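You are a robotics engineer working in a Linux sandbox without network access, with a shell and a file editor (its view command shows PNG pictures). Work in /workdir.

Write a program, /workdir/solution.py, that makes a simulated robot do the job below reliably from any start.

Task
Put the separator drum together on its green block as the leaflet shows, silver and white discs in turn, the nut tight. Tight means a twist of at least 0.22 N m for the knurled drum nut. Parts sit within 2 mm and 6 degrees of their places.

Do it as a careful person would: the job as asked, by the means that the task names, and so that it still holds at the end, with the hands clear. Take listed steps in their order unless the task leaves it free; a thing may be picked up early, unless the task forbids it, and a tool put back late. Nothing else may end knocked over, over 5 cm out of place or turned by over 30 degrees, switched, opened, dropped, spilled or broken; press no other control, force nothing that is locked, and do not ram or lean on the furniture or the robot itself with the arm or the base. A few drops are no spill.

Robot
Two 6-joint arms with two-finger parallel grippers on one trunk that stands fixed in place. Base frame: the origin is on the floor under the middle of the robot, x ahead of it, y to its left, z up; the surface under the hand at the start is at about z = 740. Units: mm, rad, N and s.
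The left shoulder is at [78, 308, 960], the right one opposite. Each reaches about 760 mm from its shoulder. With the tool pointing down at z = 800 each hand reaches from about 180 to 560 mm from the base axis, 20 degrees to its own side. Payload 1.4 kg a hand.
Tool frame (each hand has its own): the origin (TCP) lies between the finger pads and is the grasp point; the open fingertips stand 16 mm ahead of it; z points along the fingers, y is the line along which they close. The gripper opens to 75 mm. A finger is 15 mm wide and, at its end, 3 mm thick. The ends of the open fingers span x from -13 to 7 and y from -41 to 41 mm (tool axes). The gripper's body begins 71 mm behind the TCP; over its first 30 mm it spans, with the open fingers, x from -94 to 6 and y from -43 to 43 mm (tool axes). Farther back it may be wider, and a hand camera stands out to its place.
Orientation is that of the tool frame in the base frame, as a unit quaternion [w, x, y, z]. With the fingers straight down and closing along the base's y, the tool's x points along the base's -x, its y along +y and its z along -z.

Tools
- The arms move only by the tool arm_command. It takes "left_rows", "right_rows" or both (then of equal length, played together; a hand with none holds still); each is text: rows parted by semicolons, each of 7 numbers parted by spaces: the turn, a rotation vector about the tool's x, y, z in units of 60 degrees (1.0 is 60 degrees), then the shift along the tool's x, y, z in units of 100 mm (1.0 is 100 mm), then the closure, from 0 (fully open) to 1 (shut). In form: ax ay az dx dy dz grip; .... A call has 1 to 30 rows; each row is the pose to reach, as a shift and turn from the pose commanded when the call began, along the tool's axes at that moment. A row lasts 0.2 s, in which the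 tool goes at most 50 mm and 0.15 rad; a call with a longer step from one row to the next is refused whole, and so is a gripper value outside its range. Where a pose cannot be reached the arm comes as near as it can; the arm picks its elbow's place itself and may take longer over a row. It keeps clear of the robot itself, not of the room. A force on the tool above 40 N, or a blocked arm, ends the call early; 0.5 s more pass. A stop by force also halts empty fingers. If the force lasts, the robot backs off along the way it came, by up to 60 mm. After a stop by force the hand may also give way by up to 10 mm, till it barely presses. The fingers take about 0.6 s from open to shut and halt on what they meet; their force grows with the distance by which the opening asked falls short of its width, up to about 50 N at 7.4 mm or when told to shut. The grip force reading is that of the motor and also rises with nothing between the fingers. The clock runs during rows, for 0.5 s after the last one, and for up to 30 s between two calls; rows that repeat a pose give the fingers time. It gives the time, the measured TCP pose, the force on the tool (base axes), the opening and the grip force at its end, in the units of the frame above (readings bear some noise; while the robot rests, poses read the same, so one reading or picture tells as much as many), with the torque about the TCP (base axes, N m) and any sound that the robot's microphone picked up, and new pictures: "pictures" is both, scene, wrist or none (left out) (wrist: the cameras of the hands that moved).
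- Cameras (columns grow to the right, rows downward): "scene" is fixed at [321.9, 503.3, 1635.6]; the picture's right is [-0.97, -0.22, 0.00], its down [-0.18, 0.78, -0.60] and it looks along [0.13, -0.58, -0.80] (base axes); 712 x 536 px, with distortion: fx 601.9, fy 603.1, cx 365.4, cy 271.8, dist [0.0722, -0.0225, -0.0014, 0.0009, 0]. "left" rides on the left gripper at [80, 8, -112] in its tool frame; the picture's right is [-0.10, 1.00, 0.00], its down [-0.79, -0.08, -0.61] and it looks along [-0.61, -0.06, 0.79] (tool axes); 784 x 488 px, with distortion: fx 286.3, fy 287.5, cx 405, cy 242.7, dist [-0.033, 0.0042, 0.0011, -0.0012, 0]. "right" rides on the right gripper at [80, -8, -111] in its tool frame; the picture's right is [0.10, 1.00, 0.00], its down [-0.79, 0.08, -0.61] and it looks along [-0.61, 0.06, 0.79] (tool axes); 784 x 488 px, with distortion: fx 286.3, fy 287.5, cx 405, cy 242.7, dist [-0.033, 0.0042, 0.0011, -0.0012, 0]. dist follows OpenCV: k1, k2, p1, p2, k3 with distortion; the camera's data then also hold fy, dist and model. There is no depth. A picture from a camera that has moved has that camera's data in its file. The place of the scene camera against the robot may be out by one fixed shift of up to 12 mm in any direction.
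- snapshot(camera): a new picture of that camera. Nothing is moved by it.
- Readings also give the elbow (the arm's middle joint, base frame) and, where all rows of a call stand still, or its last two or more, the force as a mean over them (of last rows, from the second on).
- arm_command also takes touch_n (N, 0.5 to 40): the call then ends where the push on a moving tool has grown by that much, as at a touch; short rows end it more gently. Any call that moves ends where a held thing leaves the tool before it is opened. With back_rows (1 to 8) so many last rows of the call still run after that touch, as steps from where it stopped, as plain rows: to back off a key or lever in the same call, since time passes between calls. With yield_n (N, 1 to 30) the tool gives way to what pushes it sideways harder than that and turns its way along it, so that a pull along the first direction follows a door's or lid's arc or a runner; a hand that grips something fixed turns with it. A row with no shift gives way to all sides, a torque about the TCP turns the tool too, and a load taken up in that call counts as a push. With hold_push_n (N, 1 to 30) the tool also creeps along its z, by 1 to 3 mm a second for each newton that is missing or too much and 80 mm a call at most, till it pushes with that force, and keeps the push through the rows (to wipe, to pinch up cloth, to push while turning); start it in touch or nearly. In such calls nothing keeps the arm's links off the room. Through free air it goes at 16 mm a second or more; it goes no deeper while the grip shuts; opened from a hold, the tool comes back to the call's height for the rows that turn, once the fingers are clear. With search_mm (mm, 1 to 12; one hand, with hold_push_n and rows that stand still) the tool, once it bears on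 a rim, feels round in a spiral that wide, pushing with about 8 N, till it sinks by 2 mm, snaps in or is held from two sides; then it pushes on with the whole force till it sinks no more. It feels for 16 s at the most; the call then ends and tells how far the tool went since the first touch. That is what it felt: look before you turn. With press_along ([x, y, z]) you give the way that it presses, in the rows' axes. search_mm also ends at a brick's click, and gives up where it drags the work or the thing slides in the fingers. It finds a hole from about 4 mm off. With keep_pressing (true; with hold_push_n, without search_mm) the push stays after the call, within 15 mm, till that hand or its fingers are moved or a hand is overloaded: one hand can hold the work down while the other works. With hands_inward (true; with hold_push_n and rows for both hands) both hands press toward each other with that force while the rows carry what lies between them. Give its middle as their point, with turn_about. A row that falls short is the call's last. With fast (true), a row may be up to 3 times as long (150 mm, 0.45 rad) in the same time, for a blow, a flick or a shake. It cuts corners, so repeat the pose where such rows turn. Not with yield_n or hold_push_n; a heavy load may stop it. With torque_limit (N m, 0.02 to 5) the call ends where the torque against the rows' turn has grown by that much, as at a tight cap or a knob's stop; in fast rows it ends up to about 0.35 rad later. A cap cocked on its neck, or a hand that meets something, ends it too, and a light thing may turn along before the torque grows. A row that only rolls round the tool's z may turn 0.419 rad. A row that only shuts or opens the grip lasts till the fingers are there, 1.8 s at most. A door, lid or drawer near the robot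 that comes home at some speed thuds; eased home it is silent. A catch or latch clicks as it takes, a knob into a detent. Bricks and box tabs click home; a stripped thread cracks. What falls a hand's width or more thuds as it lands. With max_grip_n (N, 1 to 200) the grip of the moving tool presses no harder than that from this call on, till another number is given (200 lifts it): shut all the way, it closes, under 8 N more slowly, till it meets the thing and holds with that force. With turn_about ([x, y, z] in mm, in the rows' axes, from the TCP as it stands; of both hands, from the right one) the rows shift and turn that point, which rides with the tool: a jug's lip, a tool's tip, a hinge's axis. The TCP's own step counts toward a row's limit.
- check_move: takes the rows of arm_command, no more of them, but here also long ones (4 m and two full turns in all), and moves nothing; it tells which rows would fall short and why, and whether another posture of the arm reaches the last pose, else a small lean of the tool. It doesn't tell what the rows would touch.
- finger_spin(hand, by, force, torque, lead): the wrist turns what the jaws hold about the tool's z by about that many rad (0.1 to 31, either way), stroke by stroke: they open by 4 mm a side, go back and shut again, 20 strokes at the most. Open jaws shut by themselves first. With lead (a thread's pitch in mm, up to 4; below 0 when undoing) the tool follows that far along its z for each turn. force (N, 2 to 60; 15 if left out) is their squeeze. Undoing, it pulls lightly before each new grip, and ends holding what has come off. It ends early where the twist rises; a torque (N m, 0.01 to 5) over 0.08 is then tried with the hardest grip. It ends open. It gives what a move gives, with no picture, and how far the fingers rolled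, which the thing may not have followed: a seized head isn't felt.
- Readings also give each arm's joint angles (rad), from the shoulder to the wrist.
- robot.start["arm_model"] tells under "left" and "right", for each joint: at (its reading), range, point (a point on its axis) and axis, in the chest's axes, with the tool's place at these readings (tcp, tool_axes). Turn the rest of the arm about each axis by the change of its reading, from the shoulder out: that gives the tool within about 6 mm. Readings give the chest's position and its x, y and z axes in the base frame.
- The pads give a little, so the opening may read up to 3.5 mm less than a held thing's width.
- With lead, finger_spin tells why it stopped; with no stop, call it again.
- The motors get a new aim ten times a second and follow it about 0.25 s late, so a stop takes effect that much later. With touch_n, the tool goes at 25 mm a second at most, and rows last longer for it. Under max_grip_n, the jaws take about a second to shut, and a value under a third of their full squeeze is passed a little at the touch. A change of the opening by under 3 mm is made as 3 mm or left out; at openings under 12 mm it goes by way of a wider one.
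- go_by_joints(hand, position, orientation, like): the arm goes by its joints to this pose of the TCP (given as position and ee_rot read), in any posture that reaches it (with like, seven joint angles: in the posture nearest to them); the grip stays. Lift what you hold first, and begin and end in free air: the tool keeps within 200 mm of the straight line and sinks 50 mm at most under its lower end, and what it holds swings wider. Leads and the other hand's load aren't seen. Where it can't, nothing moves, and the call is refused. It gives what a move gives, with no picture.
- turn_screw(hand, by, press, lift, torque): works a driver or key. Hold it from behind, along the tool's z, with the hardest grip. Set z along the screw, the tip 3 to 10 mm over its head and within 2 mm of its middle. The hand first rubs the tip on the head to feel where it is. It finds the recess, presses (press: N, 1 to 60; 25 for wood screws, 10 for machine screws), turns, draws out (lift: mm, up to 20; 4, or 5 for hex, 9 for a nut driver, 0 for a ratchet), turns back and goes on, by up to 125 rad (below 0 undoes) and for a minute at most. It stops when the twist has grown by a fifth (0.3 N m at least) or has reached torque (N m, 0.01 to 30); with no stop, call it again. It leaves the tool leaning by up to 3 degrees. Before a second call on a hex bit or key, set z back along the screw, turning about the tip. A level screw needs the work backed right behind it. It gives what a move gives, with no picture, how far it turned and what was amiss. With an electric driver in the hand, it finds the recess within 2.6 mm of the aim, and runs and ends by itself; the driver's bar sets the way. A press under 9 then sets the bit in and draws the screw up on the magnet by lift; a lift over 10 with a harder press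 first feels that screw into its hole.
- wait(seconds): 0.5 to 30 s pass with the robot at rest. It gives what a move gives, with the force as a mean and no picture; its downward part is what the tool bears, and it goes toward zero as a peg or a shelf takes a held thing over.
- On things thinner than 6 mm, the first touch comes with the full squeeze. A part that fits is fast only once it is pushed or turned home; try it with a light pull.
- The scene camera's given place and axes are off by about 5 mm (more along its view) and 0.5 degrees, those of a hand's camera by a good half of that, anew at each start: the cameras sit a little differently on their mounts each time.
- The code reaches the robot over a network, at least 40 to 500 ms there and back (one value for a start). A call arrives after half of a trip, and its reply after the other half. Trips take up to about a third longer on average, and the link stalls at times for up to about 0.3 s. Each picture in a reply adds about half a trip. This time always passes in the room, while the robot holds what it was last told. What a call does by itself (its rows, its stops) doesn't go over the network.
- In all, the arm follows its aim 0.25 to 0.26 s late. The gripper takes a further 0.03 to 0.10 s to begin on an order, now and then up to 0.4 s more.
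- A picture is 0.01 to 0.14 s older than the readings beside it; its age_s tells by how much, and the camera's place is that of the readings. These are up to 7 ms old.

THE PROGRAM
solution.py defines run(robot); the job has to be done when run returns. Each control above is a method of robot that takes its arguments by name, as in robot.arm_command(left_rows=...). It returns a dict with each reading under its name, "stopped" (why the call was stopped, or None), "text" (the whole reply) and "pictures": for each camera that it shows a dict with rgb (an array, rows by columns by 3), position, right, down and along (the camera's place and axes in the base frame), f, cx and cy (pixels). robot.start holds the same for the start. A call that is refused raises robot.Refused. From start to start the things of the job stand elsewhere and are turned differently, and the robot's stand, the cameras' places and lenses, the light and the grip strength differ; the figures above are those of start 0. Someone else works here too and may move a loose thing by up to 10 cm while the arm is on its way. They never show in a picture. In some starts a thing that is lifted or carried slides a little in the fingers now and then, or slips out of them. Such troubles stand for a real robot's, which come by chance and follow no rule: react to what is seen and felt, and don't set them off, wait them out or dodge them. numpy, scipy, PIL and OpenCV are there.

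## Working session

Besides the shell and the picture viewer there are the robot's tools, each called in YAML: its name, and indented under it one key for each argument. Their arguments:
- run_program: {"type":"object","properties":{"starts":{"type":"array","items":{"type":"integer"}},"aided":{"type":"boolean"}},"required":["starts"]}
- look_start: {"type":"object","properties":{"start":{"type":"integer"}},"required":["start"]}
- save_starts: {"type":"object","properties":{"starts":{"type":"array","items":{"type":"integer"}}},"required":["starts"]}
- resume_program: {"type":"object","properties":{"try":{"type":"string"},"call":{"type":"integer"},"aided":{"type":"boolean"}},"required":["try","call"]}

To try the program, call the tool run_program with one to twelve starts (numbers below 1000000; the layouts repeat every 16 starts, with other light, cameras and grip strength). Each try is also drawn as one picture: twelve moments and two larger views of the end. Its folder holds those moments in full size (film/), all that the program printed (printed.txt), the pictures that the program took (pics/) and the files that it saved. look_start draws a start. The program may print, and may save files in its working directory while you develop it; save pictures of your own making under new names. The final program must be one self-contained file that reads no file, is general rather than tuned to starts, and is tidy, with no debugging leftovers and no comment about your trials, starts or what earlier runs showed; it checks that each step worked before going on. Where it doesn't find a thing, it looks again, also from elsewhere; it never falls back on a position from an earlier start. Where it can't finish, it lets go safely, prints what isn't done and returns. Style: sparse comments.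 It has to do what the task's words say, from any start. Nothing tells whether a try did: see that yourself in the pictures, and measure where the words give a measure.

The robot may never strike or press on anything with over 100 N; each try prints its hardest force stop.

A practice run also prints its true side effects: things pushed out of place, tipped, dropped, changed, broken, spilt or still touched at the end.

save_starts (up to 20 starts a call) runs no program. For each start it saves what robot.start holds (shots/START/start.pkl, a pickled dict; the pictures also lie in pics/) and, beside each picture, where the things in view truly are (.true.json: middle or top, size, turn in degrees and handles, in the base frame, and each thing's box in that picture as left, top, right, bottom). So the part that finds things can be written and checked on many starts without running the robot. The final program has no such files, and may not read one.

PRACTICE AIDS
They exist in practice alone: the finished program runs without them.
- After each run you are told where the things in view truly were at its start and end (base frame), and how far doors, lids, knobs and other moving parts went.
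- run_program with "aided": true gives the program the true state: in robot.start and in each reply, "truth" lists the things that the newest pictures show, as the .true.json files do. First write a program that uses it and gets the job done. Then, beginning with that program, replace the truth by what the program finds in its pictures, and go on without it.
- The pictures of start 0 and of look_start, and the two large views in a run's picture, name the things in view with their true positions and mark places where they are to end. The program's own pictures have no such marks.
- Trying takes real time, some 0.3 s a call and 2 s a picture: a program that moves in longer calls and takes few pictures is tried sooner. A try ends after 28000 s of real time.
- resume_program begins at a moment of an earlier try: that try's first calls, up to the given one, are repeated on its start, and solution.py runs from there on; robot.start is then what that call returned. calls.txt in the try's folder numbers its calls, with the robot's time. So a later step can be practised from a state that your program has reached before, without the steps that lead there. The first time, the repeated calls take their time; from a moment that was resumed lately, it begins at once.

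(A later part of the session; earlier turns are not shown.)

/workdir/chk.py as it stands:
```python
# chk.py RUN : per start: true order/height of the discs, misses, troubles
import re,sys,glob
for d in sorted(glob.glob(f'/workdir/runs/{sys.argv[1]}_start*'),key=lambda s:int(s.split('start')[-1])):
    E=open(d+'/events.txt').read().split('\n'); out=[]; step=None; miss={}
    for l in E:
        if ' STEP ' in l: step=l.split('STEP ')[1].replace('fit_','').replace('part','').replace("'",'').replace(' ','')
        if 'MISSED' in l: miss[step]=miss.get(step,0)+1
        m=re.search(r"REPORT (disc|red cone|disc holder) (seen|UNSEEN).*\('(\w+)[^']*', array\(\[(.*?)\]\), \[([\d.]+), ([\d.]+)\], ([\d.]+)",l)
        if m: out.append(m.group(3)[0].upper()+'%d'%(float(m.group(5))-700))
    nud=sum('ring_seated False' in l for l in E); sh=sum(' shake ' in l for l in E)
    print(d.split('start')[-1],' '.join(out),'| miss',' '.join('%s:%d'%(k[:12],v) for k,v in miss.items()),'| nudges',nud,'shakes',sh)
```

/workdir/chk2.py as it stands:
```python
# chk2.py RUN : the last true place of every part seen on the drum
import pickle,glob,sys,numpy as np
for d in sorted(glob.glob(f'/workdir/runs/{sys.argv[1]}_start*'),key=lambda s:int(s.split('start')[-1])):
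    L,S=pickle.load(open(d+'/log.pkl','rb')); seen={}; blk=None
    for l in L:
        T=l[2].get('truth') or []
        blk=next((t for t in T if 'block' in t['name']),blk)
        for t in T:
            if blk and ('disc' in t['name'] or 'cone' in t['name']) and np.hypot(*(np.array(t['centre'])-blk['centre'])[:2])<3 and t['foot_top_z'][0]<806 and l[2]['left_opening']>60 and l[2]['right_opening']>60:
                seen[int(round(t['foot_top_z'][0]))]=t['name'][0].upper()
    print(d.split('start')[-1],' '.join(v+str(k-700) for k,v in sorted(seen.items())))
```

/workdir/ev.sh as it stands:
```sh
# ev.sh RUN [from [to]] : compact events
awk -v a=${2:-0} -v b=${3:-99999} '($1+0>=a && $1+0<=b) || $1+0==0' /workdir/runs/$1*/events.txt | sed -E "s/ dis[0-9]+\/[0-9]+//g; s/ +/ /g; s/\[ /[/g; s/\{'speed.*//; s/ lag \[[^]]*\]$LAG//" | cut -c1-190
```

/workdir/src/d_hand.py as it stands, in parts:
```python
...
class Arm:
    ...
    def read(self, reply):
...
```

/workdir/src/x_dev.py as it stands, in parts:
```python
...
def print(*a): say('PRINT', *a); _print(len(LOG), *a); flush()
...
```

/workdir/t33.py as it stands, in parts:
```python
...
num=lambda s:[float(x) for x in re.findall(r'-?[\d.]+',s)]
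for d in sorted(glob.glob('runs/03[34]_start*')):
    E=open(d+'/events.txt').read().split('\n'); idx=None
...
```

run_program:
  starts: [58,61,62,45,55,64,65,66,67,68,69,70]
  aided: true

```text
start 58: the program ran to its end; ended at 1885 s after 773 calls; force stops 0; side effects: none; picture: runs/036_start58/film.png
truly, at the start (base frame, mm): green drum block middle [502.0, 73.0, 752.0], turned -86.0 degrees; drum bottom middle [529.0, -55.0, 794.0], turned -120.0 degrees; rubber sealing ring middle [443.0, -210.0, 761.0], turned 0.0 degrees; disc holder middle [537.0, -210.0, 775.0], turned 0.0 degrees; silver disc middle [408.0, 298.0, 768.0], turned -9.0 degrees; white disc middle [396.0, 219.0, 768.0], turned -9.0 degrees; silver disc middle [493.0, 366.0, 768.0], turned -9.0 degrees; white disc middle [554.0, 276.0, 768.0], turned -9.0 degrees; silver disc middle [542.0, 197.0, 768.0], turned -9.0 degrees; white disc middle [469.0, 208.0, 768.0], turned -9.0 degrees; silver disc middle [420.0, 377.0, 768.0], turned -9.0 degrees; red dividing cone middle [481.0, 287.0, 773.0], turned -9.0 degrees; drum cover middle [445.0, -304.0, 774.0], turned 71.0 degrees; knurled drum nut middle [497.0, -148.0, 756.0], turned 0.0 degrees; peg board middle [481.0, 287.0, 760.0], turned -9.0 degrees; white drying board middle [485.0, -150.0, 749.0], turned 0.0 degrees
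truly, at the end (base frame, mm): green drum block middle [502.0, 73.0, 752.0], turned -86.0 degrees; drum bottom middle [503.0, 73.0, 800.0], turned -84.0 degrees; rubber sealing ring middle [502.0, 73.0, 772.0], turned 40.0 degrees; disc holder middle [502.0, 73.0, 798.0], turned 30.0 degrees; silver disc middle [502.0, 73.0, 782.0], turned -35.0 degrees; white disc middle [502.0, 73.0, 786.0], turned -23.0 degrees; silver disc middle [502.0, 73.0, 797.0], turned -44.0 degrees; white disc middle [502.0, 73.0, 801.0], turned -34.0 degrees; silver disc middle [502.0, 73.0, 805.0], turned -25.0 degrees; white disc middle [502.0, 73.0, 794.0], turned -23.0 degrees; silver disc middle [501.0, 73.0, 790.0], turned -48.0 degrees; red dividing cone middle [502.0, 74.0, 814.0], turned -32.0 degrees; drum cover middle [523.0, -453.0, 769.0], turned -24.0 degrees; knurled drum nut middle [497.0, -148.0, 756.0], turned 0.0 degrees; peg board middle [481.0, 287.0, 760.0], turned -9.0 degrees; white drying board middle [485.0, -150.0, 749.0], turned 0.0 degrees
409 stopped in row 7 (right hand): the held thing left the tool; the commanded pose is now the measured one; trying again
410 the drum cover is not in the fingers; trying again
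472 a drum cover is nowhere to be seen; trying again
532 a drum cover is nowhere to be seen; trying again
592 a drum cover is nowhere to be seen; trying again
652 a drum cover is nowhere to be seen; trying again
712 a drum cover is nowhere to be seen; trying again
772 a drum cover is nowhere to be seen
772 Not done: drum cover, drum nut, tightening

start 61: the program ran to its end; ended at 1179 s after 565 calls; force stops 0; side effects: none; picture: runs/036_start61/film.png
truly, at the start (base frame, mm): green drum block middle [433.0, -105.0, 752.0], turned -180.0 degrees; drum bottom middle [570.0, -289.0, 794.0], turned -87.0 degrees; rubber sealing ring middle [443.0, -360.0, 761.0], turned 0.0 degrees; disc holder middle [537.0, -360.0, 775.0], turned 0.0 degrees; silver disc middle [372.0, 189.0, 768.0], turned -17.0 degrees; white disc middle [349.0, 112.0, 768.0], turned -17.0 degrees; silver disc middle [465.0, 244.0, 768.0], turned -17.0 degrees; white disc middle [514.0, 147.0, 768.0], turned -17.0 degrees; silver disc middle [491.0, 70.0, 768.0], turned -17.0 degrees; white disc middle [420.0, 91.0, 768.0], turned -17.0 degrees; silver disc middle [394.0, 265.0, 768.0], turned -17.0 degrees; red dividing cone middle [443.0, 168.0, 773.0], turned -17.0 degrees; drum cover middle [559.0, -121.0, 769.0], turned 29.0 degrees; knurled drum nut middle [428.0, -249.0, 756.0], turned -7.0 degrees; white drying board middle [485.0, -300.0, 749.0], turned 0.0 degrees; noodle machine crank middle [574.0, 644.0, 927.0], turned to 0.0 degrees (shut 0.0, open 360.0)
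truly, at the end (base frame, mm): green drum block middle [433.0, -105.0, 752.0], turned -180.0 degrees; drum bottom middle [433.0, -105.0, 800.0], turned -92.0 degrees; rubber sealing ring middle [433.0, -104.0, 772.0], turned 37.0 degrees; drum cover middle [433.0, -105.0, 803.0], turned 29.0 degrees; knurled drum nut middle [433.0, -105.0, 839.0], turned -36.0 degrees; white drying board middle [485.0, -300.0, 749.0], turned 0.0 degrees; peg board middle [443.0, 168.0, 760.0], turned -17.0 degrees
truly, parts that move: noodle machine crank turns from 0 (shut) to 360 (open) degrees: 0 at the start, 0 to 0 on the way, 0 at the end
565 The drum is together and its nut is tight.

start 62: the program ran to its end; ended at 1095 s after 507 calls; force stops 0; side effects: none; picture: runs/036_start62/film.png
truly, at the start (base frame, mm): green drum block middle [473.0, -72.0, 752.0], turned -9.0 degrees; drum bottom middle [596.0, -142.0, 784.0], turned -179.0 degrees; rubber sealing ring middle [493.0, -360.0, 761.0], turned 0.0 degrees; disc holder middle [587.0, -360.0, 775.0], turned 0.0 degrees; silver disc middle [419.0, 148.0, 768.0], turned 17.0 degrees; white disc middle [441.0, 72.0, 768.0], turned 17.0 degrees; silver disc middle [467.0, 246.0, 768.0], turned 17.0 degrees; white disc middle [560.0, 190.0, 768.0], turned 17.0 degrees; silver disc middle [583.0, 114.0, 768.0], turned 17.0 degrees; white disc middle [512.0, 93.0, 768.0], turned 17.0 degrees; silver disc middle [396.0, 225.0, 768.0], turned 17.0 degrees; red dividing cone middle [490.0, 169.0, 773.0], turned 17.0 degrees; drum cover middle [416.0, -275.0, 775.0], turned 62.0 degrees; knurled drum nut middle [517.0, -279.0, 756.0], turned -122.0 degrees; white drying board middle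 [535.0, -300.0, 749.0], turned 0.0 degrees; peg board middle [490.0, 169.0, 760.0], turned 17.0 degrees
truly, at the end (base frame, mm): green drum block middle [473.0, -72.0, 752.0], turned -9.0 degrees; drum bottom middle [473.0, -72.0, 800.0], turned 169.0 degrees; rubber sealing ring middle [473.0, -72.0, 772.0], turned 33.0 degrees; drum cover middle [472.0, -72.0, 803.0], turned 75.0 degrees; knurled drum nut middle [473.0, -72.0, 839.0], turned -147.0 degrees; white drying board middle [535.0, -300.0, 749.0], turned 0.0 degrees; peg board middle [490.0, 169.0, 760.0], turned 17.0 degrees; noodle machine crank middle [624.0, 644.0, 927.0], turned to 0.0 degrees (shut 0.0, open 360.0); noodle tray middle [610.0, 700.0, 852.0], turned 0.0 degrees
truly, parts that move: noodle machine crank turns from 0 (shut) to 360 (open) degrees: 0 at the start, 0 to 0 on the way, 0 at the end
507 The drum is together and its nut is tight.

start 45: the program ran to its end; ended at 1199 s after 533 calls; force stops 0; side effects: none; picture: runs/036_start45/film.png
truly, at the start (base frame, mm): green drum block middle [433.0, -105.0, 752.0], turned -180.0 degrees; drum bottom middle [570.0, -289.0, 794.0], turned -87.0 degrees; rubber sealing ring middle [443.0, -360.0, 761.0], turned 0.0 degrees; disc holder middle [537.0, -360.0, 775.0], turned 0.0 degrees; silver disc middle [372.0, 189.0, 768.0], turned -17.0 degrees; white disc middle [349.0, 112.0, 768.0], turned -17.0 degrees; silver disc middle [465.0, 244.0, 768.0], turned -17.0 degrees; white disc middle [514.0, 147.0, 768.0], turned -17.0 degrees; silver disc middle [491.0, 70.0, 768.0], turned -17.0 degrees; white disc middle [420.0, 91.0, 768.0], turned -17.0 degrees; silver disc middle [394.0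, 265.0, 768.0], turned -17.0 degrees; red dividing cone middle [443.0, 168.0, 773.0], turned -17.0 degrees; drum cover middle [559.0, -121.0, 769.0], turned 29.0 degrees; knurled drum nut middle [428.0, -249.0, 756.0], turned -7.0 degrees; white drying board middle [485.0, -300.0, 749.0], turned 0.0 degrees; noodle machine crank middle [574.0, 644.0, 927.0], turned to 0.0 degrees (shut 0.0, open 360.0)
truly, at the end (base frame, mm): green drum block middle [433.0, -105.0, 752.0], turned -180.0 degrees; drum bottom middle [433.0, -105.0, 800.0], turned -92.0 degrees; rubber sealing ring middle [433.0, -105.0, 772.0], turned 39.0 degrees; drum cover middle [434.0, -105.0, 803.0], turned 32.0 degrees; knurled drum nut middle [433.0, -105.0, 839.0], turned -4.0 degrees; white drying board middle [485.0, -300.0, 749.0], turned 0.0 degrees; peg board middle [443.0, 168.0, 760.0], turned -17.0 degrees; noodle machine crank middle [574.0, 644.0, 927.0], turned to 0.0 degrees (shut 0.0, open 360.0)
truly, parts that move: noodle machine crank turns from 0 (shut) to 360 (open) degrees: 0 at the start, 0 to 0 on the way, 0 at the end
533 The drum is together and its nut is tight.

start 55: the program ran to its end; ended at 1278 s after 481 calls; force stops 0; side effects: none; picture: runs/036_start55/film.png
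truly, at the start (base frame, mm): green drum block middle [456.0, -82.0, 752.0], turned -92.0 degrees; drum bottom middle [537.0, -234.0, 794.0], turned 12.0 degrees; rubber sealing ring middle [443.0, -360.0, 761.0], turned 0.0 degrees; disc holder middle [537.0, -360.0, 775.0], turned 0.0 degrees; silver disc middle [385.0, 157.0, 768.0], turned 7.0 degrees; white disc middle [395.0, 78.0, 768.0], turned 7.0 degrees; silver disc middle [448.0, 246.0, 768.0], turned 7.0 degrees; white disc middle [531.0, 177.0, 768.0], turned 7.0 degrees; silver disc middle [542.0, 97.0, 768.0], turned 7.0 degrees; white disc middle [468.0, 88.0, 768.0], turned 7.0 degrees; silver disc middle [374.0, 237.0, 768.0], turned 7.0 degrees; red dividing cone middle [458.0, 167.0, 773.0], turned 7.0 degrees; drum cover middle [439.0, -238.0, 779.0], turned 0.0 degrees; knurled drum nut middle [497.0, -298.0, 756.0], turned 0.0 degrees; white drying board middle [485.0, -300.0, 749.0], turned 0.0 degrees; noodle machine crank middle [574.0, 644.0, 927.0], turned to 0.0 degrees (shut 0.0, open 360.0)
truly, at the end (base frame, mm): green drum block middle [456.0, -82.0, 752.0], turned -92.0 degrees; drum bottom middle [456.0, -82.0, 800.0], turned -4.0 degrees; rubber sealing ring middle [456.0, -81.0, 772.0], turned 43.0 degrees; drum cover middle [457.0, -82.0, 803.0], turned 12.0 degrees; knurled drum nut middle [456.0, -82.0, 839.0], turned 13.0 degrees; white drying board middle [485.0, -300.0, 749.0], turned 0.0 degrees; peg board middle [458.0, 167.0, 760.0], turned 7.0 degrees
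truly, parts that move: noodle machine crank turns from 0 (shut) to 360 (open) degrees: 0 at the start, 0 to 0 on the way, 0 at the end
481 The drum is together and its nut is tight.

start 64: the program ran to its end; ended at 1257 s after 511 calls; force stops 0; side effects: none; picture: runs/036_start64/film.png
truly, at the start (base frame, mm): green drum block middle [454.0, -79.0, 752.0], turned -158.0 degrees; drum bottom middle [556.0, -270.0, 794.0], turned -19.0 degrees; rubber sealing ring middle [431.0, -356.0, 761.0], turned 1.0 degrees; disc holder middle [525.0, -354.0, 775.0], turned 1.0 degrees; silver disc middle [377.0, 134.0, 768.0], turned 2.0 degrees; white disc middle [380.0, 54.0, 768.0], turned 2.0 degrees; silver disc middle [449.0, 216.0, 768.0], turned 2.0 degrees; white disc middle [525.0, 139.0, 768.0], turned 2.0 degrees; silver disc middle [528.0, 59.0, 768.0], turned 2.0 degrees; white disc middle [454.0, 57.0, 768.0], turned 2.0 degrees; silver disc middle [375.0, 214.0, 768.0], turned 2.0 degrees; red dividing cone middle [451.0, 136.0, 773.0], turned 2.0 degrees; drum cover middle [391.0, -261.0, 779.0], turned -64.0 degrees; knurled drum nut middle [484.0, -293.0, 756.0], turned 1.0 degrees; noodle machine crank middle [574.0, 644.0, 927.0], turned to 0.0 degrees (shut 0.0, open 360.0); peg board middle [451.0, 136.0, 760.0], turned 2.0 degrees
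truly, at the end (base frame, mm): green drum block middle [454.0, -79.0, 752.0], turned -158.0 degrees; drum bottom middle [453.0, -79.0, 800.0], turned 20.0 degrees; rubber sealing ring middle [453.0, -78.0, 772.0], turned 40.0 degrees; drum cover middle [454.0, -79.0, 803.0], turned -45.0 degrees; knurled drum nut middle [453.0, -79.0, 839.0], turned 13.0 degrees; white drying board middle [472.0, -295.0, 749.0], turned 1.0 degrees; peg board middle [452.0, 137.0, 760.0], turned 2.0 degrees; noodle machine crank middle [574.0, 644.0, 927.0], turned to 0.0 degrees (shut 0.0, open 360.0); noodle tray middle [560.0, 700.0, 852.0], turned 0.0 degrees
truly, parts that move: noodle machine crank turns from 0 (shut) to 360 (open) degrees: 0 at the start, 0 to 0 on the way, 0 at the end
249 this disc has the other colour; trying again
253 this disc has the other colour; trying again
257 this disc has the other colour; trying again
511 The drum is together and its nut is tight.

start 65: the program ran to its end; ended at 1098 s after 501 calls; force stops 0; side effects: none; picture: runs/036_start65/film.png
truly, at the start (base frame, mm): green drum block middle [436.0, -62.0, 752.0], turned -2.0 degrees; drum bottom middle [520.0, -205.0, 794.0], turned -49.0 degrees; rubber sealing ring middle [443.0, -360.0, 761.0], turned 0.0 degrees; disc holder middle [537.0, -360.0, 775.0], turned 0.0 degrees; silver disc middle [375.0, 131.0, 768.0], turned 11.0 degrees; white disc middle [390.0, 52.0, 768.0], turned 11.0 degrees; silver disc middle [432.0, 224.0, 768.0], turned 11.0 degrees; white disc middle [520.0, 159.0, 768.0], turned 11.0 degrees; silver disc middle [535.0, 81.0, 768.0], turned 11.0 degrees; white disc middle [462.0, 66.0, 768.0], turned 11.0 degrees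; silver disc middle [359.0, 209.0, 768.0], turned 11.0 degrees; red dividing cone middle [447.0, 145.0, 773.0], turned 11.0 degrees; drum cover middle [387.0, -265.0, 779.0], turned 118.0 degrees; knurled drum nut middle [513.0, -283.0, 756.0], turned 76.0 degrees; white drying board middle [485.0, -300.0, 749.0], turned 0.0 degrees; noodle machine crank middle [574.0, 644.0, 927.0], turned to 0.0 degrees (shut 0.0, open 360.0)
truly, at the end (base frame, mm): green drum block middle [436.0, -62.0, 752.0], turned -2.0 degrees; drum bottom middle [436.0, -61.0, 800.0], turned -5.0 degrees; rubber sealing ring middle [435.0, -62.0, 772.0], turned 43.0 degrees; drum cover middle [436.0, -62.0, 803.0], turned 137.0 degrees; knurled drum nut middle [436.0, -61.0, 839.0], turned 86.0 degrees; white drying board middle [485.0, -300.0, 749.0], turned 0.0 degrees; peg board middle [447.0, 145.0, 760.0], turned 11.0 degrees; noodle machine crank middle [574.0, 644.0, 927.0], turned to 0.0 degrees (shut 0.0, open 360.0); noodle tray middle [560.0, 700.0, 852.0], turned 0.0 degrees
truly, parts that move: noodle machine crank turns from 0 (shut) to 360 (open) degrees: 0 at the start, 0 to 0 on the way, 0 at the end
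501 The drum is together and its nut is tight.

start 66: the program ran to its end; ended at 1154 s after 520 calls; force stops 0; side effects: none; picture: runs/036_start66/film.png
truly, at the start (base frame, mm): green drum block middle [445.0, 75.0, 752.0], turned -101.0 degrees; drum bottom middle [535.0, -56.0, 794.0], turned -30.0 degrees; rubber sealing ring middle [443.0, -210.0, 761.0], turned 0.0 degrees; disc holder middle [537.0, -210.0, 775.0], turned 0.0 degrees; silver disc middle [401.0, 306.0, 768.0], turned 18.0 degrees; white disc middle [426.0, 230.0, 768.0], turned 18.0 degrees; silver disc middle [447.0, 405.0, 768.0], turned 18.0 degrees; white disc middle [542.0, 352.0, 768.0], turned 18.0 degrees; silver disc middle [567.0, 276.0, 768.0], turned 18.0 degrees; white disc middle [496.0, 253.0, 768.0], turned 18.0 degrees; silver disc middle [376.0, 382.0, 768.0], turned 18.0 degrees; red dividing cone middle [471.0, 329.0, 773.0], turned 18.0 degrees; drum cover middle [439.0, -88.0, 779.0], turned 0.0 degrees; knurled drum nut middle [497.0, -148.0, 756.0], turned 0.0 degrees; peg board middle [471.0, 329.0, 760.0], turned 18.0 degrees; noodle machine crank middle [574.0, 794.0, 927.0], turned to 0.0 degrees (shut 0.0, open 360.0)
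truly, at the end (base frame, mm): green drum block middle [445.0, 75.0, 752.0], turned -101.0 degrees; drum bottom middle [445.0, 75.0, 800.0], turned -14.0 degrees; rubber sealing ring middle [445.0, 75.0, 772.0], turned 31.0 degrees; drum cover middle [445.0, 75.0, 803.0], turned 10.0 degrees; knurled drum nut middle [445.0, 75.0, 839.0], turned 9.0 degrees; peg board middle [472.0, 329.0, 760.0], turned 18.0 degrees; white drying board middle [485.0, -150.0, 749.0], turned 0.0 degrees
truly, parts that move: noodle machine crank turns from 0 (shut) to 360 (open) degrees: 0 at the start, 0 to 0 on the way, 0 at the end
520 The drum is together and its nut is tight.

start 67: the program ran to its end; ended at 1130 s after 505 calls; force stops 0; side effects: none; picture: runs/036_start67/film.png
truly, at the start (base frame, mm): green drum block middle [486.0, 83.0, 752.0], turned 11.0 degrees; drum bottom middle [537.0, -84.0, 794.0], turned 12.0 degrees; rubber sealing ring middle [443.0, -210.0, 761.0], turned 0.0 degrees; disc holder middle [537.0, -210.0, 775.0], turned 0.0 degrees; silver disc middle [370.0, 302.0, 768.0], turned -3.0 degrees; white disc middle [366.0, 222.0, 768.0], turned -3.0 degrees; silver disc middle [449.0, 377.0, 768.0], turned -3.0 degrees; white disc middle [518.0, 293.0, 768.0], turned -3.0 degrees; silver disc middle [513.0, 213.0, 768.0], turned -3.0 degrees; white disc middle [439.0, 218.0, 768.0], turned -3.0 degrees; silver disc middle [375.0, 382.0, 768.0], turned -3.0 degrees; red dividing cone middle [444.0, 298.0, 773.0], turned -3.0 degrees; drum cover middle [391.0, -88.0, 779.0], turned 95.0 degrees; knurled drum nut middle [497.0, -148.0, 756.0], turned 0.0 degrees; peg board middle [444.0, 298.0, 760.0], turned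 -3.0 degrees; white drying board middle [485.0, -150.0, 749.0], turned 0.0 degrees
truly, at the end (base frame, mm): green drum block middle [486.0, 83.0, 752.0], turned 11.0 degrees; drum bottom middle [486.0, 83.0, 800.0], turned 9.0 degrees; rubber sealing ring middle [485.0, 84.0, 772.0], turned 33.0 degrees; drum cover middle [485.0, 84.0, 803.0], turned 110.0 degrees; knurled drum nut middle [486.0, 83.0, 839.0], turned -27.0 degrees; peg board middle [444.0, 298.0, 760.0], turned -3.0 degrees; white drying board middle [485.0, -150.0, 749.0], turned 0.0 degrees
505 The drum is together and its nut is tight.

start 68: the program ran to its end; ended at 2635 s after 1209 calls; force stops 0; side effects: none; picture: runs/036_start68/film.png
truly, at the start (base frame, mm): green drum block middle [537.0, -83.0, 752.0], turned 153.0 degrees; drum bottom middle [617.0, -224.0, 794.0], turned 176.0 degrees; rubber sealing ring middle [493.0, -360.0, 761.0], turned 0.0 degrees; disc holder middle [587.0, -360.0, 775.0], turned 0.0 degrees; silver disc middle [417.0, 163.0, 768.0], turned -2.0 degrees; white disc middle [414.0, 83.0, 768.0], turned -2.0 degrees; silver disc middle [493.0, 240.0, 768.0], turned -2.0 degrees; white disc middle [564.0, 158.0, 768.0], turned -2.0 degrees; silver disc middle [562.0, 78.0, 768.0], turned -2.0 degrees; white disc middle [488.0, 80.0, 768.0], turned -2.0 degrees; silver disc middle [420.0, 243.0, 768.0], turned -2.0 degrees; red dividing cone middle [491.0, 160.0, 773.0], turned -2.0 degrees; drum cover middle [461.0, -273.0, 779.0], turned 178.0 degrees; knurled drum nut middle [560.0, -307.0, 756.0], turned -175.0 degrees; peg board middle [491.0, 160.0, 760.0], turned -2.0 degrees; noodle machine crank middle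 [624.0, 644.0, 927.0], turned to 0.0 degrees (shut 0.0, open 360.0)
truly, at the end (base frame, mm): green drum block middle [537.0, -83.0, 752.0], turned 153.0 degrees; drum bottom middle [538.0, -83.0, 800.0], turned 153.0 degrees; rubber sealing ring middle [538.0, -82.0, 772.0], turned 45.0 degrees; drum cover middle [536.0, -84.0, 804.0], turned -158.0 degrees; knurled drum nut middle [538.0, -83.0, 849.0], turned -143.0 degrees; white drying board middle [535.0, -300.0, 749.0], turned 0.0 degrees; peg board middle [491.0, 160.0, 760.0], turned -2.0 degrees; noodle machine crank middle [624.0, 644.0, 927.0], turned to 0.0 degrees (shut 0.0, open 360.0); noodle tray middle [610.0, 700.0, 852.0], turned 0.0 degrees
truly, parts that move: noodle machine crank turns from 0 (shut) to 360 (open) degrees: 0 at the start, 0 to 0 on the way, 0 at the end
609 the sealing ring is not seated; trying again
693 the sealing ring is not seated; trying again
772 the sealing ring is not seated; trying again
863 the sealing ring is not seated; trying again
940 the sealing ring is not seated; trying again
1026 the sealing ring is not seated; trying again
1125 the sealing ring is not seated; trying again
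1209 the sealing ring is not seated
1209 Not done: tightening

start 69: the program ran to its end; ended at 1194 s after 542 calls; force stops 0; side effects: none; picture: runs/036_start69/film.png
truly, at the start (base frame, mm): green drum block middle [508.0, -23.0, 752.0], turned -86.0 degrees; drum bottom middle [529.0, -177.0, 794.0], turned 16.0 degrees; rubber sealing ring middle [444.0, -310.0, 761.0], turned 4.0 degrees; disc holder middle [434.0, -242.0, 775.0], turned -177.0 degrees; silver disc middle [406.0, 194.0, 768.0], turned 10.0 degrees; white disc middle [419.0, 116.0, 768.0], turned 10.0 degrees; silver disc middle [465.0, 286.0, 768.0], turned 10.0 degrees; white disc middle [551.0, 220.0, 768.0], turned 10.0 degrees; silver disc middle [565.0, 141.0, 768.0], turned 10.0 degrees; white disc middle [492.0, 128.0, 768.0], turned 10.0 degrees; silver disc middle [392.0, 273.0, 768.0], turned 10.0 degrees; red dividing cone middle [479.0, 207.0, 773.0], turned 10.0 degrees; drum cover middle [445.0, -403.0, 769.0], turned -3.0 degrees; knurled drum nut middle [538.0, -267.0, 756.0], turned -149.0 degrees; noodle machine crank middle [574.0, 694.0, 927.0], turned to 0.0 degrees (shut 0.0, open 360.0); peg board middle [479.0, 207.0, 760.0], turned 10.0 degrees
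truly, at the end (base frame, mm): green drum block middle [508.0, -23.0, 752.0], turned -86.0 degrees; drum bottom middle [508.0, -23.0, 800.0], turned 2.0 degrees; rubber sealing ring middle [507.0, -22.0, 772.0], turned 40.0 degrees; drum cover middle [508.0, -23.0, 803.0], turned 39.0 degrees; knurled drum nut middle [508.0, -23.0, 839.0], turned -137.0 degrees; white drying board middle [482.0, -247.0, 749.0], turned 4.0 degrees; peg board middle [479.0, 207.0, 760.0], turned 10.0 degrees; noodle machine crank middle [574.0, 694.0, 927.0], turned to 0.0 degrees (shut 0.0, open 360.0)
truly, parts that move: noodle machine crank turns from 0 (shut) to 360 (open) degrees: 0 at the start, 0 to 0 on the way, 0 at the end
542 The drum is together and its nut is tight.

start 70: the program ran to its end; ended at 1170 s after 534 calls; force stops 0; side effects: none; picture: runs/036_start70/film.png
truly, at the start (base frame, mm): green drum block middle [497.0, -37.0, 752.0], turned -83.0 degrees; drum bottom middle [632.0, 15.0, 784.0], turned 92.0 degrees; rubber sealing ring middle [493.0, -310.0, 761.0], turned 0.0 degrees; disc holder middle [587.0, -310.0, 775.0], turned 0.0 degrees; silver disc middle [446.0, 222.0, 768.0], turned -4.0 degrees; white disc middle [441.0, 142.0, 768.0], turned -4.0 degrees; silver disc middle [525.0, 297.0, 768.0], turned -4.0 degrees; white disc middle [594.0, 212.0, 768.0], turned -4.0 degrees; silver disc middle [588.0, 132.0, 768.0], turned -4.0 degrees; white disc middle [514.0, 137.0, 768.0], turned -4.0 degrees; silver disc middle [451.0, 302.0, 768.0], turned -4.0 degrees; red dividing cone middle [520.0, 217.0, 773.0], turned -4.0 degrees; drum cover middle [489.0, -188.0, 779.0], turned 0.0 degrees; knurled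 drum nut middle [547.0, -248.0, 756.0], turned 0.0 degrees; white drying board middle [535.0, -250.0, 749.0], turned 0.0 degrees; peg board middle [520.0, 217.0, 760.0], turned -4.0 degrees
truly, at the end (base frame, mm): green drum block middle [497.0, -37.0, 752.0], turned -83.0 degrees; drum bottom middle [497.0, -37.0, 800.0], turned 94.0 degrees; rubber sealing ring middle [496.0, -38.0, 772.0], turned 36.0 degrees; drum cover middle [498.0, -37.0, 803.0], turned 12.0 degrees; knurled drum nut middle [497.0, -37.0, 839.0], turned 9.0 degrees; white drying board middle [535.0, -250.0, 749.0], turned 0.0 degrees; peg board middle [520.0, 217.0, 760.0], turned -4.0 degrees; noodle machine crank middle [624.0, 694.0, 927.0], turned to 0.0 degrees (shut 0.0, open 360.0)
truly, parts that move: noodle machine crank turns from 0 (shut) to 360 (open) degrees: 0 at the start, 0 to 0 on the way, 0 at the end
534 The drum is together and its nut is tight.
```

```bash
cd /workdir
python3 chk.py 036; python3 t32.py 2>/dev/null | head -0; sed -i 's/03\[34\]_start/'"'+__import__('sys').argv[1]+'"'_start/' t32.py; python3 t32.py 036 | head -7; sh ev.sh 036_start58 395 420
```

```text
45 D73 S76 W80 S84 W88 S92 W96 S100 R103 | miss  | nudges 0 shakes 6
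55 D73 S76 W80 S84 W88 S92 W96 S100 R103 | miss  | nudges 1 shakes 2
58 D73 S76 W80 S84 W88 S92 W96 S100 R103 | miss bottom[]:2 [disc,6]:1 | nudges 1 shakes 6
61 D73 S76 W80 S84 W88 S92 W96 S100 R103 | miss bottom[]:3 | nudges 1 shakes 6
62 D73 S76 W80 S84 W88 S92 W96 S100 R103 | miss  | nudges 0 shakes 2
64 D73 S76 W80 S84 W88 S92 W96 S100 R103 | miss  | nudges 1 shakes 5
65 D73 S76 W80 S84 W88 S92 S92 S100 R104 | miss  | nudges 3 shakes 0
66 D73 S76 W80 S84 W88 S92 W96 S100 R103 | miss [disc,5]:1 | nudges 1 shakes 7
67 D73 S76 W80 S84 W88 S92 W96 S100 R103 | miss  | nudges 1 shakes 1
68 D73 S76 W80 S84 W88 S92 W96 S100 R104 | miss bottom[]:3 | nudges 41 shakes 5
69 D73 S76 W80 S84 W88 S92 W96 S100 R103 | miss [disc,5]:1 | nudges 2 shakes 8
70 D73 S76 W80 S84 W88 S92 W96 S100 R103 | miss bottom[]:3 | nudges 1 shakes 9
0 12 dip ok 12 missed 0 err [-0.2  0.3  0.7] [0.6 0.4 0.6] score 61 hol 12 bot 10
1 12 dip ok 12 missed 0 err [-0.2 -0.   0.7] [0.5 0.6 0.4] score 61 hol 6 bot 12
2 12 dip ok 12 missed 0 err [-0.3  0.4  0.8] [0.6 0.4 0.4] score 61 hol 8 bot 11
3 12 dip ok 12 missed 0 err [-0.   0.1  0.7] [0.5 0.5 0.3] score 61 hol 3 bot 11
4 12 dip ok 12 missed 0 err [-0.3  0.6  0.8] [0.5 0.4 0.3] score 60 hol 1 bot 10
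5 12 dip ok 10 missed 2 err [-0.5  0.6  0.8] [0.6 0.5 0.2] score 60 hol 0 bot 11
6 12 dip ok 11 missed 1 err [-0.4  0.7  0.6] [0.3 0.4 0.2] score 55 hol 0 bot 9
395 grip l [66.4] 66.8 0.0 shift [-0.1 0. -0.1]
396 move l t829 [496. 76.4 885.6] d [0. 0. 68.1] err [0.4 -0.3 0.3 -0.2 -0.2 0. ]
397 look l jump [0.5 -0.1 0.5] blo42/0 con67/0 rin53/0 nut71/0 cov45/0 bot56/0
397 == REPORT red cone seen local [0.4 -0.1 47.4] tilt 0.1 ('red dividing cone', array([-1., 1.]), [803.0, 825.0], 0, -32.0)
397 STEP fit_part ['drum cover']
397 CHECKPOINT call 396 real 1197
397 PLAN drum cover [442.8 -299.4 746.1] right swing 0 pitch 30 [] drum cover
398 move r t833 [309.8 -394.3 947.8] d [0. 0. 0.] err [-1. -2.3 -0.2 -0.1 0.1 0.1]
399 grip r [75] 74.5 0.1 shift [-0. -0. 0.]
400 move r t839 [435.1 -313.7 830.4] d [126.2 83. -117.2] err [-0.5 0.8 0.5 -0. -0. 0.3]
401 look r jump [0.6 1. 0.7] nut66/2 cov70/1
402 move r t843 [435.3 -306. 785. ] d [0.2 5.9 -46.7] err [0.9 -0.7 1.1 -0.1 -0.1 0. ]
403 look r jump [0.5 0.3 0.2] nut67/0 cov69/0
404 move r t847 [435.4 -304. 773.1] d [-1.3 2.5 -13.1] err [0.4 0.3 1.6 0. -0.2 0.2]
404 dip True 1.7 -> 1.7 [0. 0. 0.]
405 grip r [0 40] 58.8 32.7 shift [-0.5 0.1 -0.9]
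406 move r t851 [435.3 -303.7 803.9] d [0. 0. 30.] err [1.1 -0.3 -1.1 -0.1 -0.1 0. ]
407 look r jump [0.6 -0.2 0.6] nut66/0 cov74/0
407 held drum cover seen74 local [7.5 0.1 28.5] at [444.9 -299.3 775.4] tilt 9.6 open 58.8 true tilt 10 err [-1.4 0.6 1.5]
408 !! arm_command stopped in row 7 (right hand): the held thing left the tool; the commanded pose is now the measured one ['stopped in row 7 (right hand): the held thing left the tool; the 
409 PRINT stopped in row 7 (right hand): the held thing left the tool; the commanded pose is now the measured one; trying again
410 grip r [75] 75.0 0.0 shift [0. -0. 0.]
410 PRINT the drum cover is not in the fingers; trying again
410 CHECKPOINT call 409 real 1223
411 move r t861 [374.6 -300.1 894.6] d [-66.9 4.8 -1.3] err [0.7 1.1 -0.9 0.1 0.3 0.1]
412 look r jump [0.3 0.8 0.7] blo54/0 con45/2 nut71/1
413 move r t866 [427.2 -300.1 895.3] d [51.6 -1.8 0.9] err [-0.8 -0.9 2. -0.1 0.1 0.1]
414 look r jump [0.5 0.5 0.3] blo52/1 nut67/0
415 move r t871 [313.3 -300.1 894. ] d [-113.6 0.4 -3.5] err [-0.8 -0.1 0.9 -0.3 0.2 0.2]
416 look r jump [0. 0.8 0.5] blo62/1 con54/2 nut67/0
417 move r t876 [394.7 -270.2 919.6] d [82.1 29.1 24.1] err [-1. 0.7 1.4 -0. 0.1 -0. ]
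418 look r jump [0.2 0.3 0. ] blo51/0 con49/0 nut67/0
419 move l t879 [498.8 75.1 891.6] d [0. 0. 0.] err [0.1 -0. 0.2 -0. -0. 0. ]
420 grip l [75.] 74.8 0.0 shift [0.2 -0.1 0.3]
```

View /workdir/runs/036_start58/film.png

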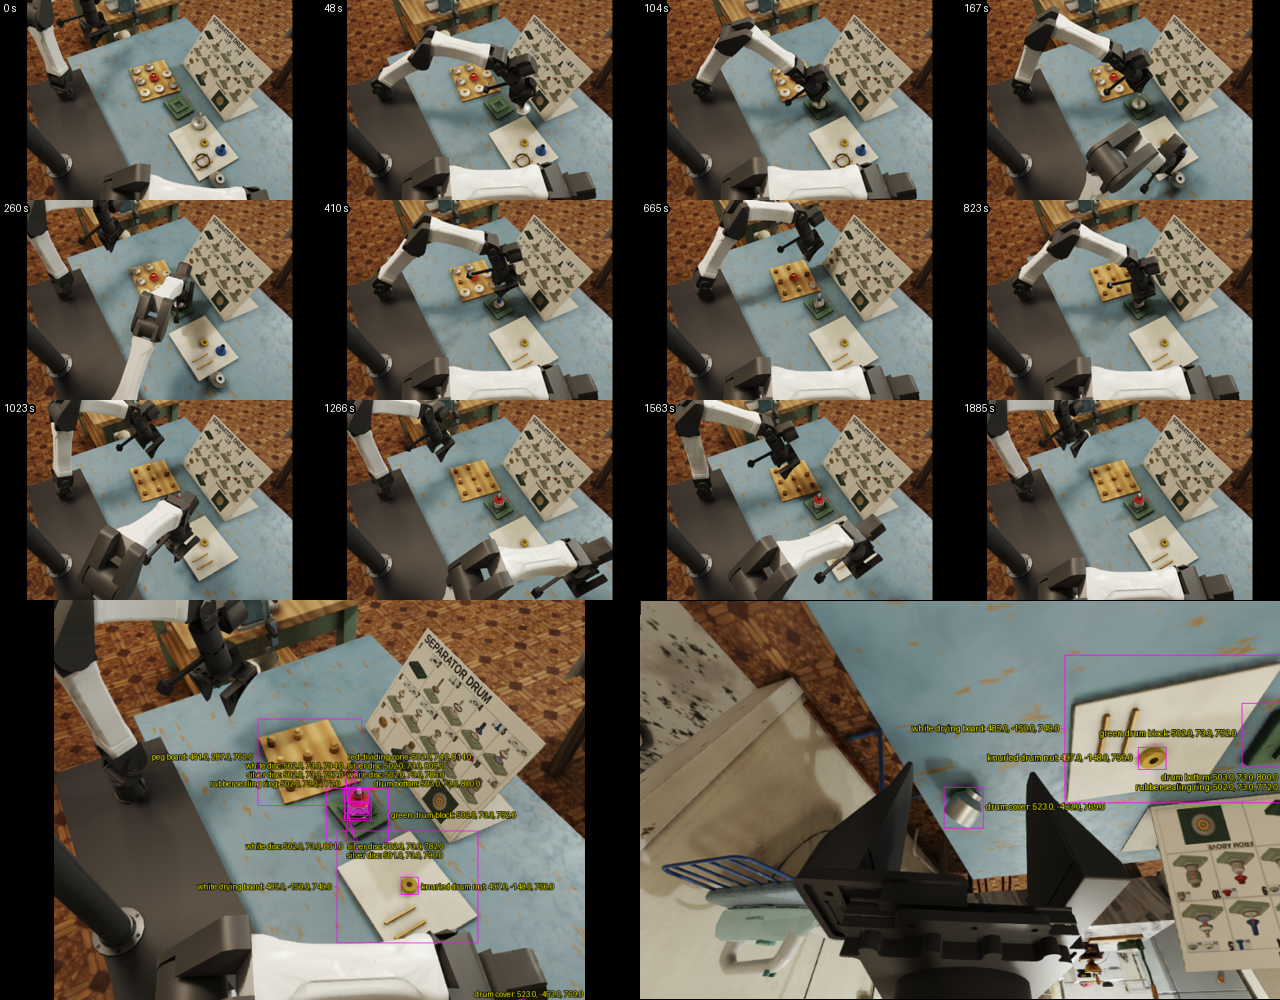

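```bash
cd /workdir && python3 chk2.py 036; grep -E "PLAN disc|other colour" runs/036_start64/events.txt | sed -E "s/ +/ /g" | cut -c1-150; grep -E "REPORT disc " runs/036_start65/events.txt | sed -E "s/ +/ /g" | cut -c1-150 | tail -3; grep -nE "STEP|REPORT (seal|drum cov|drum nut)|ring_seated" runs/036_start68/events.txt | sed -E "s/ +/ /g; s/array//" | cut -c1-170 | sed -n '1,8p;17,50p'
```

```text
45 D73 S76 W80 S84 W88 S91 S92 W95 W96 S99 S100 R103
55 D73 S76 W80 S84 W88 S91 S92 W95 W96 S99 S100 R103 R104
58 D73 S76 W80 S84 W88 S91 W95 S99 R103
61 D73 S76 W80 S84 W88 S91 S92 W95 W96 S99 S100 R103
62 D73 S76 W80 S84 W88 S91 S92 W95 W96 S99 S100 R103
64 D73 S76 W80 S84 W88 S91 S92 W95 W96 S99 S100 R103
65 D73 S76 W80 S84 W88 S91 S92 W95 W96 S99 S100 R103 R104
66 D73 S76 W80 S84 W88 S91 W95 S99 R103
67 D73 S76 W80 S84 W88 S91 W95 S99 R103
68 D73 S76 W80 S84 W88 S91 S92 W95 W96 S99 S100 R103 R104
69 D73 S76 W80 S84 W88 S91 S92 W95 S99 R103
70 D73 S76 W80 S84 W88 S91 W95 S99 R103
100 PLAN disc holder [ 523.8 -356.5 750.2] right swing 0 pitch 20 [] disc holder
126 PLAN disc [375.6 214.4 762.7] left swing 0 pitch 25 [2.2 2.9 1.8 3. 2.9 2.4 2.9 2.5] silver disc
159 PLAN disc [380.5 53.1 762.4] right swing 0 pitch 20 [-1.6 -2.3 -2.5 -2.5 -1.1 -1. -2. -1.8] white disc
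189 PLAN disc [377.9 133.5 762.5] left swing 0 pitch 25 [1.6 1.6 1.9 1.7 2.3 2.7 3. 2.4] silver disc
215 PLAN disc [454.7 55.2 762.4] right swing 15 pitch 25 [-1.4 -1.1 -0.7 -2.3 -2.7 -2.2 -1.8 0.3] white disc
242 PLAN disc [526.1 137.6 762.5] left swing 0 pitch 25 [2.1 2.1 2. ] white disc
249 PRINT this disc has the other colour; trying again
249 PLAN disc [449.5 215.3 762.6] left swing 0 pitch 25 [2.4 2.8 1. 0.1 2. 1.8 2. 2.2] silver disc
253 PRINT this disc has the other colour; trying again
253 PLAN disc [525.6 137.8 762.5] left swing 0 pitch 25 [ 2.1 2.1 2. -1.8 -1.7] white disc
257 PRINT this disc has the other colour; trying again
257 PLAN disc [449.3 215.2 762.6] left swing 0 pitch 25 [1. 0.1 2. 1.8 2. 2.2 1.3 1.8] silver disc
286 PLAN disc [525.2 138. 762.5] left swing 0 pitch 25 [ 2.1 2.1 2. -1.8 -1.7 -1.4 -1.3] white disc
313 PLAN disc [527.9 58. 761.9] left swing 0 pitch 25 [1.7 1.7 1. 1. 1.6 1.9 2.4 2.3] silver disc
255 == REPORT disc seen local [ 0.2 -0.1 36.1] tilt 0.1 ('silver disc', array([0., 1.]), [792.0, 804.0], 0, -20.0)
282 == REPORT disc seen local [ 0.4 -0.1 39.3] tilt 0.3 ('silver disc', array([0., 1.]), [792.0, 804.0], 0, -20.0)
307 == REPORT disc seen local [ 0.1 0. 44. ] tilt 0.2 ('silver disc', array([0., 1.]), [800.0, 812.0], 0, -8.0)
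25: 11 STEP fit_bottom []
132:120 STEP fit_ring []
171:156 ring_seated False
172:156 == REPORT sealing ring seen local [-0.8 -1.6 15. ] tilt 3.0 ('rubber sealing ring', ([-1., -2.]), [769.0, 779.0], 3, 45.0)
186:175 ring_seated True
187:175 == REPORT sealing ring seen local [ 0.1 0.6 13.8] tilt 0.1 ('rubber sealing ring', ([-1., 1.]), [770.0, 774.0], 0, 43.0)
188:175 STEP fit_part ['disc holder']
228:209 STEP fit_part ['disc', 0]
563:475 == REPORT drum cover seen local [-0.2 -0.2 18. ] tilt 0.4 ('drum cover', ([0., 0.]), [774.0, 833.0], 0, -161.0)
564:475 STEP start_nut []
605:530 == REPORT drum nut seen local [ 0.2 -0.1 87.8] tilt 0.1 ('knurled drum nut', ([0., 0.]), [843.0, 856.0], 0, -145.0)
606:530 STEP tighten_nut []
617:539 ring_seated False
618:539 == REPORT sealing ring seen local [ 1.2 -0.4 13.9] tilt 2.0 ('rubber sealing ring', ([0., 1.]), [770.0, 775.0], 0, 43.0)
619:539 == REPORT drum cover seen local [-1.8 1.2 19.5] tilt 2.0 ('drum cover', ([-2., -1.]), [774.0, 835.0], 2, -159.0)
635:557 ring_seated False
636:557 == REPORT sealing ring seen local [ 0.9 -0.2 14.1] tilt 0.7 ('rubber sealing ring', ([1., 1.]), [770.0, 775.0], 0, 43.0)
637:557 == REPORT drum cover seen local [-2.2 1.5 19.5] tilt 2.1 ('drum cover', ([-1., -1.]), [774.0, 835.0], 2, -159.0)
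653:572 ring_seated False
654:572 == REPORT sealing ring seen local [ 1.1 -0.2 14. ] tilt 1.4 ('rubber sealing ring', ([1., 1.]), [770.0, 775.0], 0, 43.0)
655:572 == REPORT drum cover seen local [-1.8 1.4 19.5] tilt 1.9 ('drum cover', ([-1., -1.]), [774.0, 835.0], 2, -160.0)
670:588 ring_seated False
671:588 == REPORT sealing ring seen local [ 0.4 -0.2 14. ] tilt 2.5 ('rubber sealing ring', ([1., 0.]), [770.0, 775.0], 0, 42.0)
672:588 == REPORT drum cover seen local [-2.5 1.4 19.5] tilt 2.3 ('drum cover', ([-1., -1.]), [774.0, 835.0], 2, -161.0)
689:609 ring_seated False
690:609 == REPORT sealing ring seen local [ 1. 0. 14.] tilt 1.6 ('rubber sealing ring', ([1., 0.]), [770.0, 775.0], 0, 44.0)
691:609 == REPORT drum cover seen local [-1.9 1.6 19.5] tilt 1.9 ('drum cover', ([-2., -1.]), [774.0, 835.0], 2, -158.0)
698:614 ring_seated False
699:614 == REPORT sealing ring seen local [ 0.9 0.2 13.8] tilt 2.1 ('rubber sealing ring', ([1., 0.]), [770.0, 775.0], 0, 44.0)
700:614 == REPORT drum cover seen local [-2.1 1.6 19.6] tilt 1.9 ('drum cover', ([-2., -1.]), [774.0, 835.0], 2, -158.0)
716:630 ring_seated False
717:630 == REPORT sealing ring seen local [ 0.5 -0.3 14.2] tilt 2.3 ('rubber sealing ring', ([1., 0.]), [770.0, 775.0], 0, 43.0)
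718:630 == REPORT drum cover seen local [-2.3 1.3 19.7] tilt 2.2 ('drum cover', ([-1., -2.]), [774.0, 835.0], 2, -160.0)
736:655 ring_seated False
737:655 == REPORT sealing ring seen local [ 0.8 0. 14.1] tilt 1.2 ('rubber sealing ring', ([1., 0.]), [770.0, 775.0], 0, 44.0)
738:655 == REPORT drum cover seen local [-2.1 1.7 19.5] tilt 1.9 ('drum cover', ([-1., -1.]), [774.0, 835.0], 2, -158.0)
755:673 ring_seated False
756:673 == REPORT sealing ring seen local [ 0.8 0. 14. ] tilt 0.7 ('rubber sealing ring', ([1., 0.]), [770.0, 775.0], 0, 43.0)
757:673 == REPORT drum cover seen local [-2.1 1.8 19.5] tilt 2.0 ('drum cover', ([-1., -1.]), [774.0, 835.0], 2, -159.0)
774:693 ring_seated False
775:693 == REPORT sealing ring seen local [ 0.8 -0. 14. ] tilt 1.4 ('rubber sealing ring', ([1., 0.]), [770.0, 775.0], 0, 43.0)
776:693 == REPORT drum cover seen local [-2.2 1.7 19.4] tilt 2.2 ('drum cover', ([-1., -1.]), [774.0, 835.0], 2, -159.0)
```

```bash
cd /workdir && cat > t35.py <<'E'
import re,glob,sys
for d in sorted(glob.glob('runs/0[23][0-9]_start*')):
    try: E=open(d+'/events.txt').read().split('\n')
    except: continue
    out=[]; bad=False
    for i,l in enumerate(E):
        if 'ring_seated' in l and i+2<len(E) and 'REPORT drum cover' in E[i+2]:
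            f=lambda s:re.sub(r'\s+',' ',re.sub(r"== REPORT (sealing|drum) |\('[a-z ]*', |array|seen local",'',s.strip()[4:])).replace('[ ','[')
            bad|='False' in l; out.append(l.split()[0]+' '+l.split()[-1][0]+f(E[i+1])+' |'+f(E[i+2]))
    if bad: print(d); print('\n'.join(out[:4]))
E
python3 t35.py | cut -c1-200; python3 - <<'E'
import re,glob,numpy as np
np.set_printoptions(precision=1,suppress=True)
R=[]
for d in sorted(glob.glob('/workdir/runs/03[3-6]_start*')):
    E=open(d+'/events.txt').read().split('\n')
    for i,l in enumerate(E):
        if 'ring_seated True' in l and 'REPORT drum cover' in E[i+2]:
            R.append(re.findall(r'\[(77\d)\.0, (\d+)\.0\], (\d+)',E[i+1]+E[i+2]))
from collections import Counter
print(Counter(map(str,R)))
E
```

```text
runs/027_start0
10 F= REPORT sealing ring [-0.1 2.4 16.5] tilt 1.1 ([-3., -1.]), [773.0, 778.0], 1, 53.0) |= REPORT drum cover [0.5 1.5 20.6] tilt 0.7 ([-2., 0.]), [777.0, 836.0], 1, -41.0)
28 T= REPORT sealing ring [-0.2 -0.2 13.5] tilt 0.0 ([0., 0.]), [770.0, 775.0], 0, 53.0) |= REPORT drum cover [0.3 -0.5 17.5] tilt 0.1 ([0., 1.]), [774.0, 833.0], 0, -41.0)
runs/031_start27
503 Fring [1.1 -0.2 14.1] tilt 0.5 ([0., 1.]), [770.0, 775.0], 0, 45.0) |cover [-0.5 -0.9 18.9] tilt 0.6 ([1., 1.]), [774.0, 833.0], 1, 32.0)
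531 Tring UNSEEN local [-0.5 -0.8 15.4] tilt 0.6 ([0., 1.]), [770.0, 774.0], 0, 45.0) |cover [-0.1 1. 17.1] tilt 0.1 ([1., 0.]), [774.0, 832.0], 0, 30.0)
runs/033_start21
475 Fring [-0.7 -0.1 14.2] tilt 1.0 ([0., -1.]), [770.0, 775.0], 0, 40.0) |cover [-1.5 -1.6 19.2] tilt 1.6 ([-1., -2.]), [774.0, 835.0], 2, 44.0)
489 Tring [-0.3 0. 13.9] tilt 0.1 ([0., 0.]), [770.0, 774.0], 0, 40.0) |cover [0.1 -0.1 18.4] tilt 0.1 ([0., 0.]), [774.0, 832.0], 0, 45.0)
runs/036_start65
397 Fring [0.4 0.3 13.9] tilt 0.4 ([0., 0.]), [770.0, 775.0], 0, 47.0) |cover [1.7 -1.6 19.3] tilt 2.0 ([1., 1.]), [774.0, 835.0], 2, 144.0)
411 Fring [-0.5 1.1 14.3] tilt 0.5 ([-1., -1.]), [770.0, 775.0], 1, 48.0) |cover [-1.3 1.2 18.9] tilt 1.0 ([-1., -1.]), [774.0, 834.0], 1, 143.0)
427 Tring [-0. 0.3 13.9] tilt 0.1 ([0., 0.]), [770.0, 775.0], 0, 48.0) |cover [0.2 -0.4 18.4] tilt 0.0 ([1., 0.]), [774.0, 833.0], 0, 143.0)
runs/036_start68
539 Fring [1.2 -0.4 13.9] tilt 2.0 ([0., 1.]), [770.0, 775.0], 0, 43.0) |cover [-1.8 1.2 19.5] tilt 2.0 ([-2., -1.]), [774.0, 835.0], 2, -159.0)
557 Fring [0.9 -0.2 14.1] tilt 0.7 ([1., 1.]), [770.0, 775.0], 0, 43.0) |cover [-2.2 1.5 19.5] tilt 2.1 ([-1., -1.]), [774.0, 835.0], 2, -159.0)
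572 Fring [1.1 -0.2 14. ] tilt 1.4 ([1., 1.]), [770.0, 775.0], 0, 43.0) |cover [-1.8 1.4 19.5] tilt 1.9 ([-1., -1.]), [774.0, 835.0], 2, -160.0)
588 Fring [0.4 -0.2 14. ] tilt 2.5 ([1., 0.]), [770.0, 775.0], 0, 42.0) |cover [-2.5 1.4 19.5] tilt 2.3 ([-1., -1.]), [774.0, 835.0], 2, -161.0)
Counter({"[('770', '774', '0'), ('774', '832', '0')]": 21, "[('770', '775', '0'), ('774', '833', '0')]": 11, "[('770', '775', '0'), ('774', '833', '1')]": 3})
```

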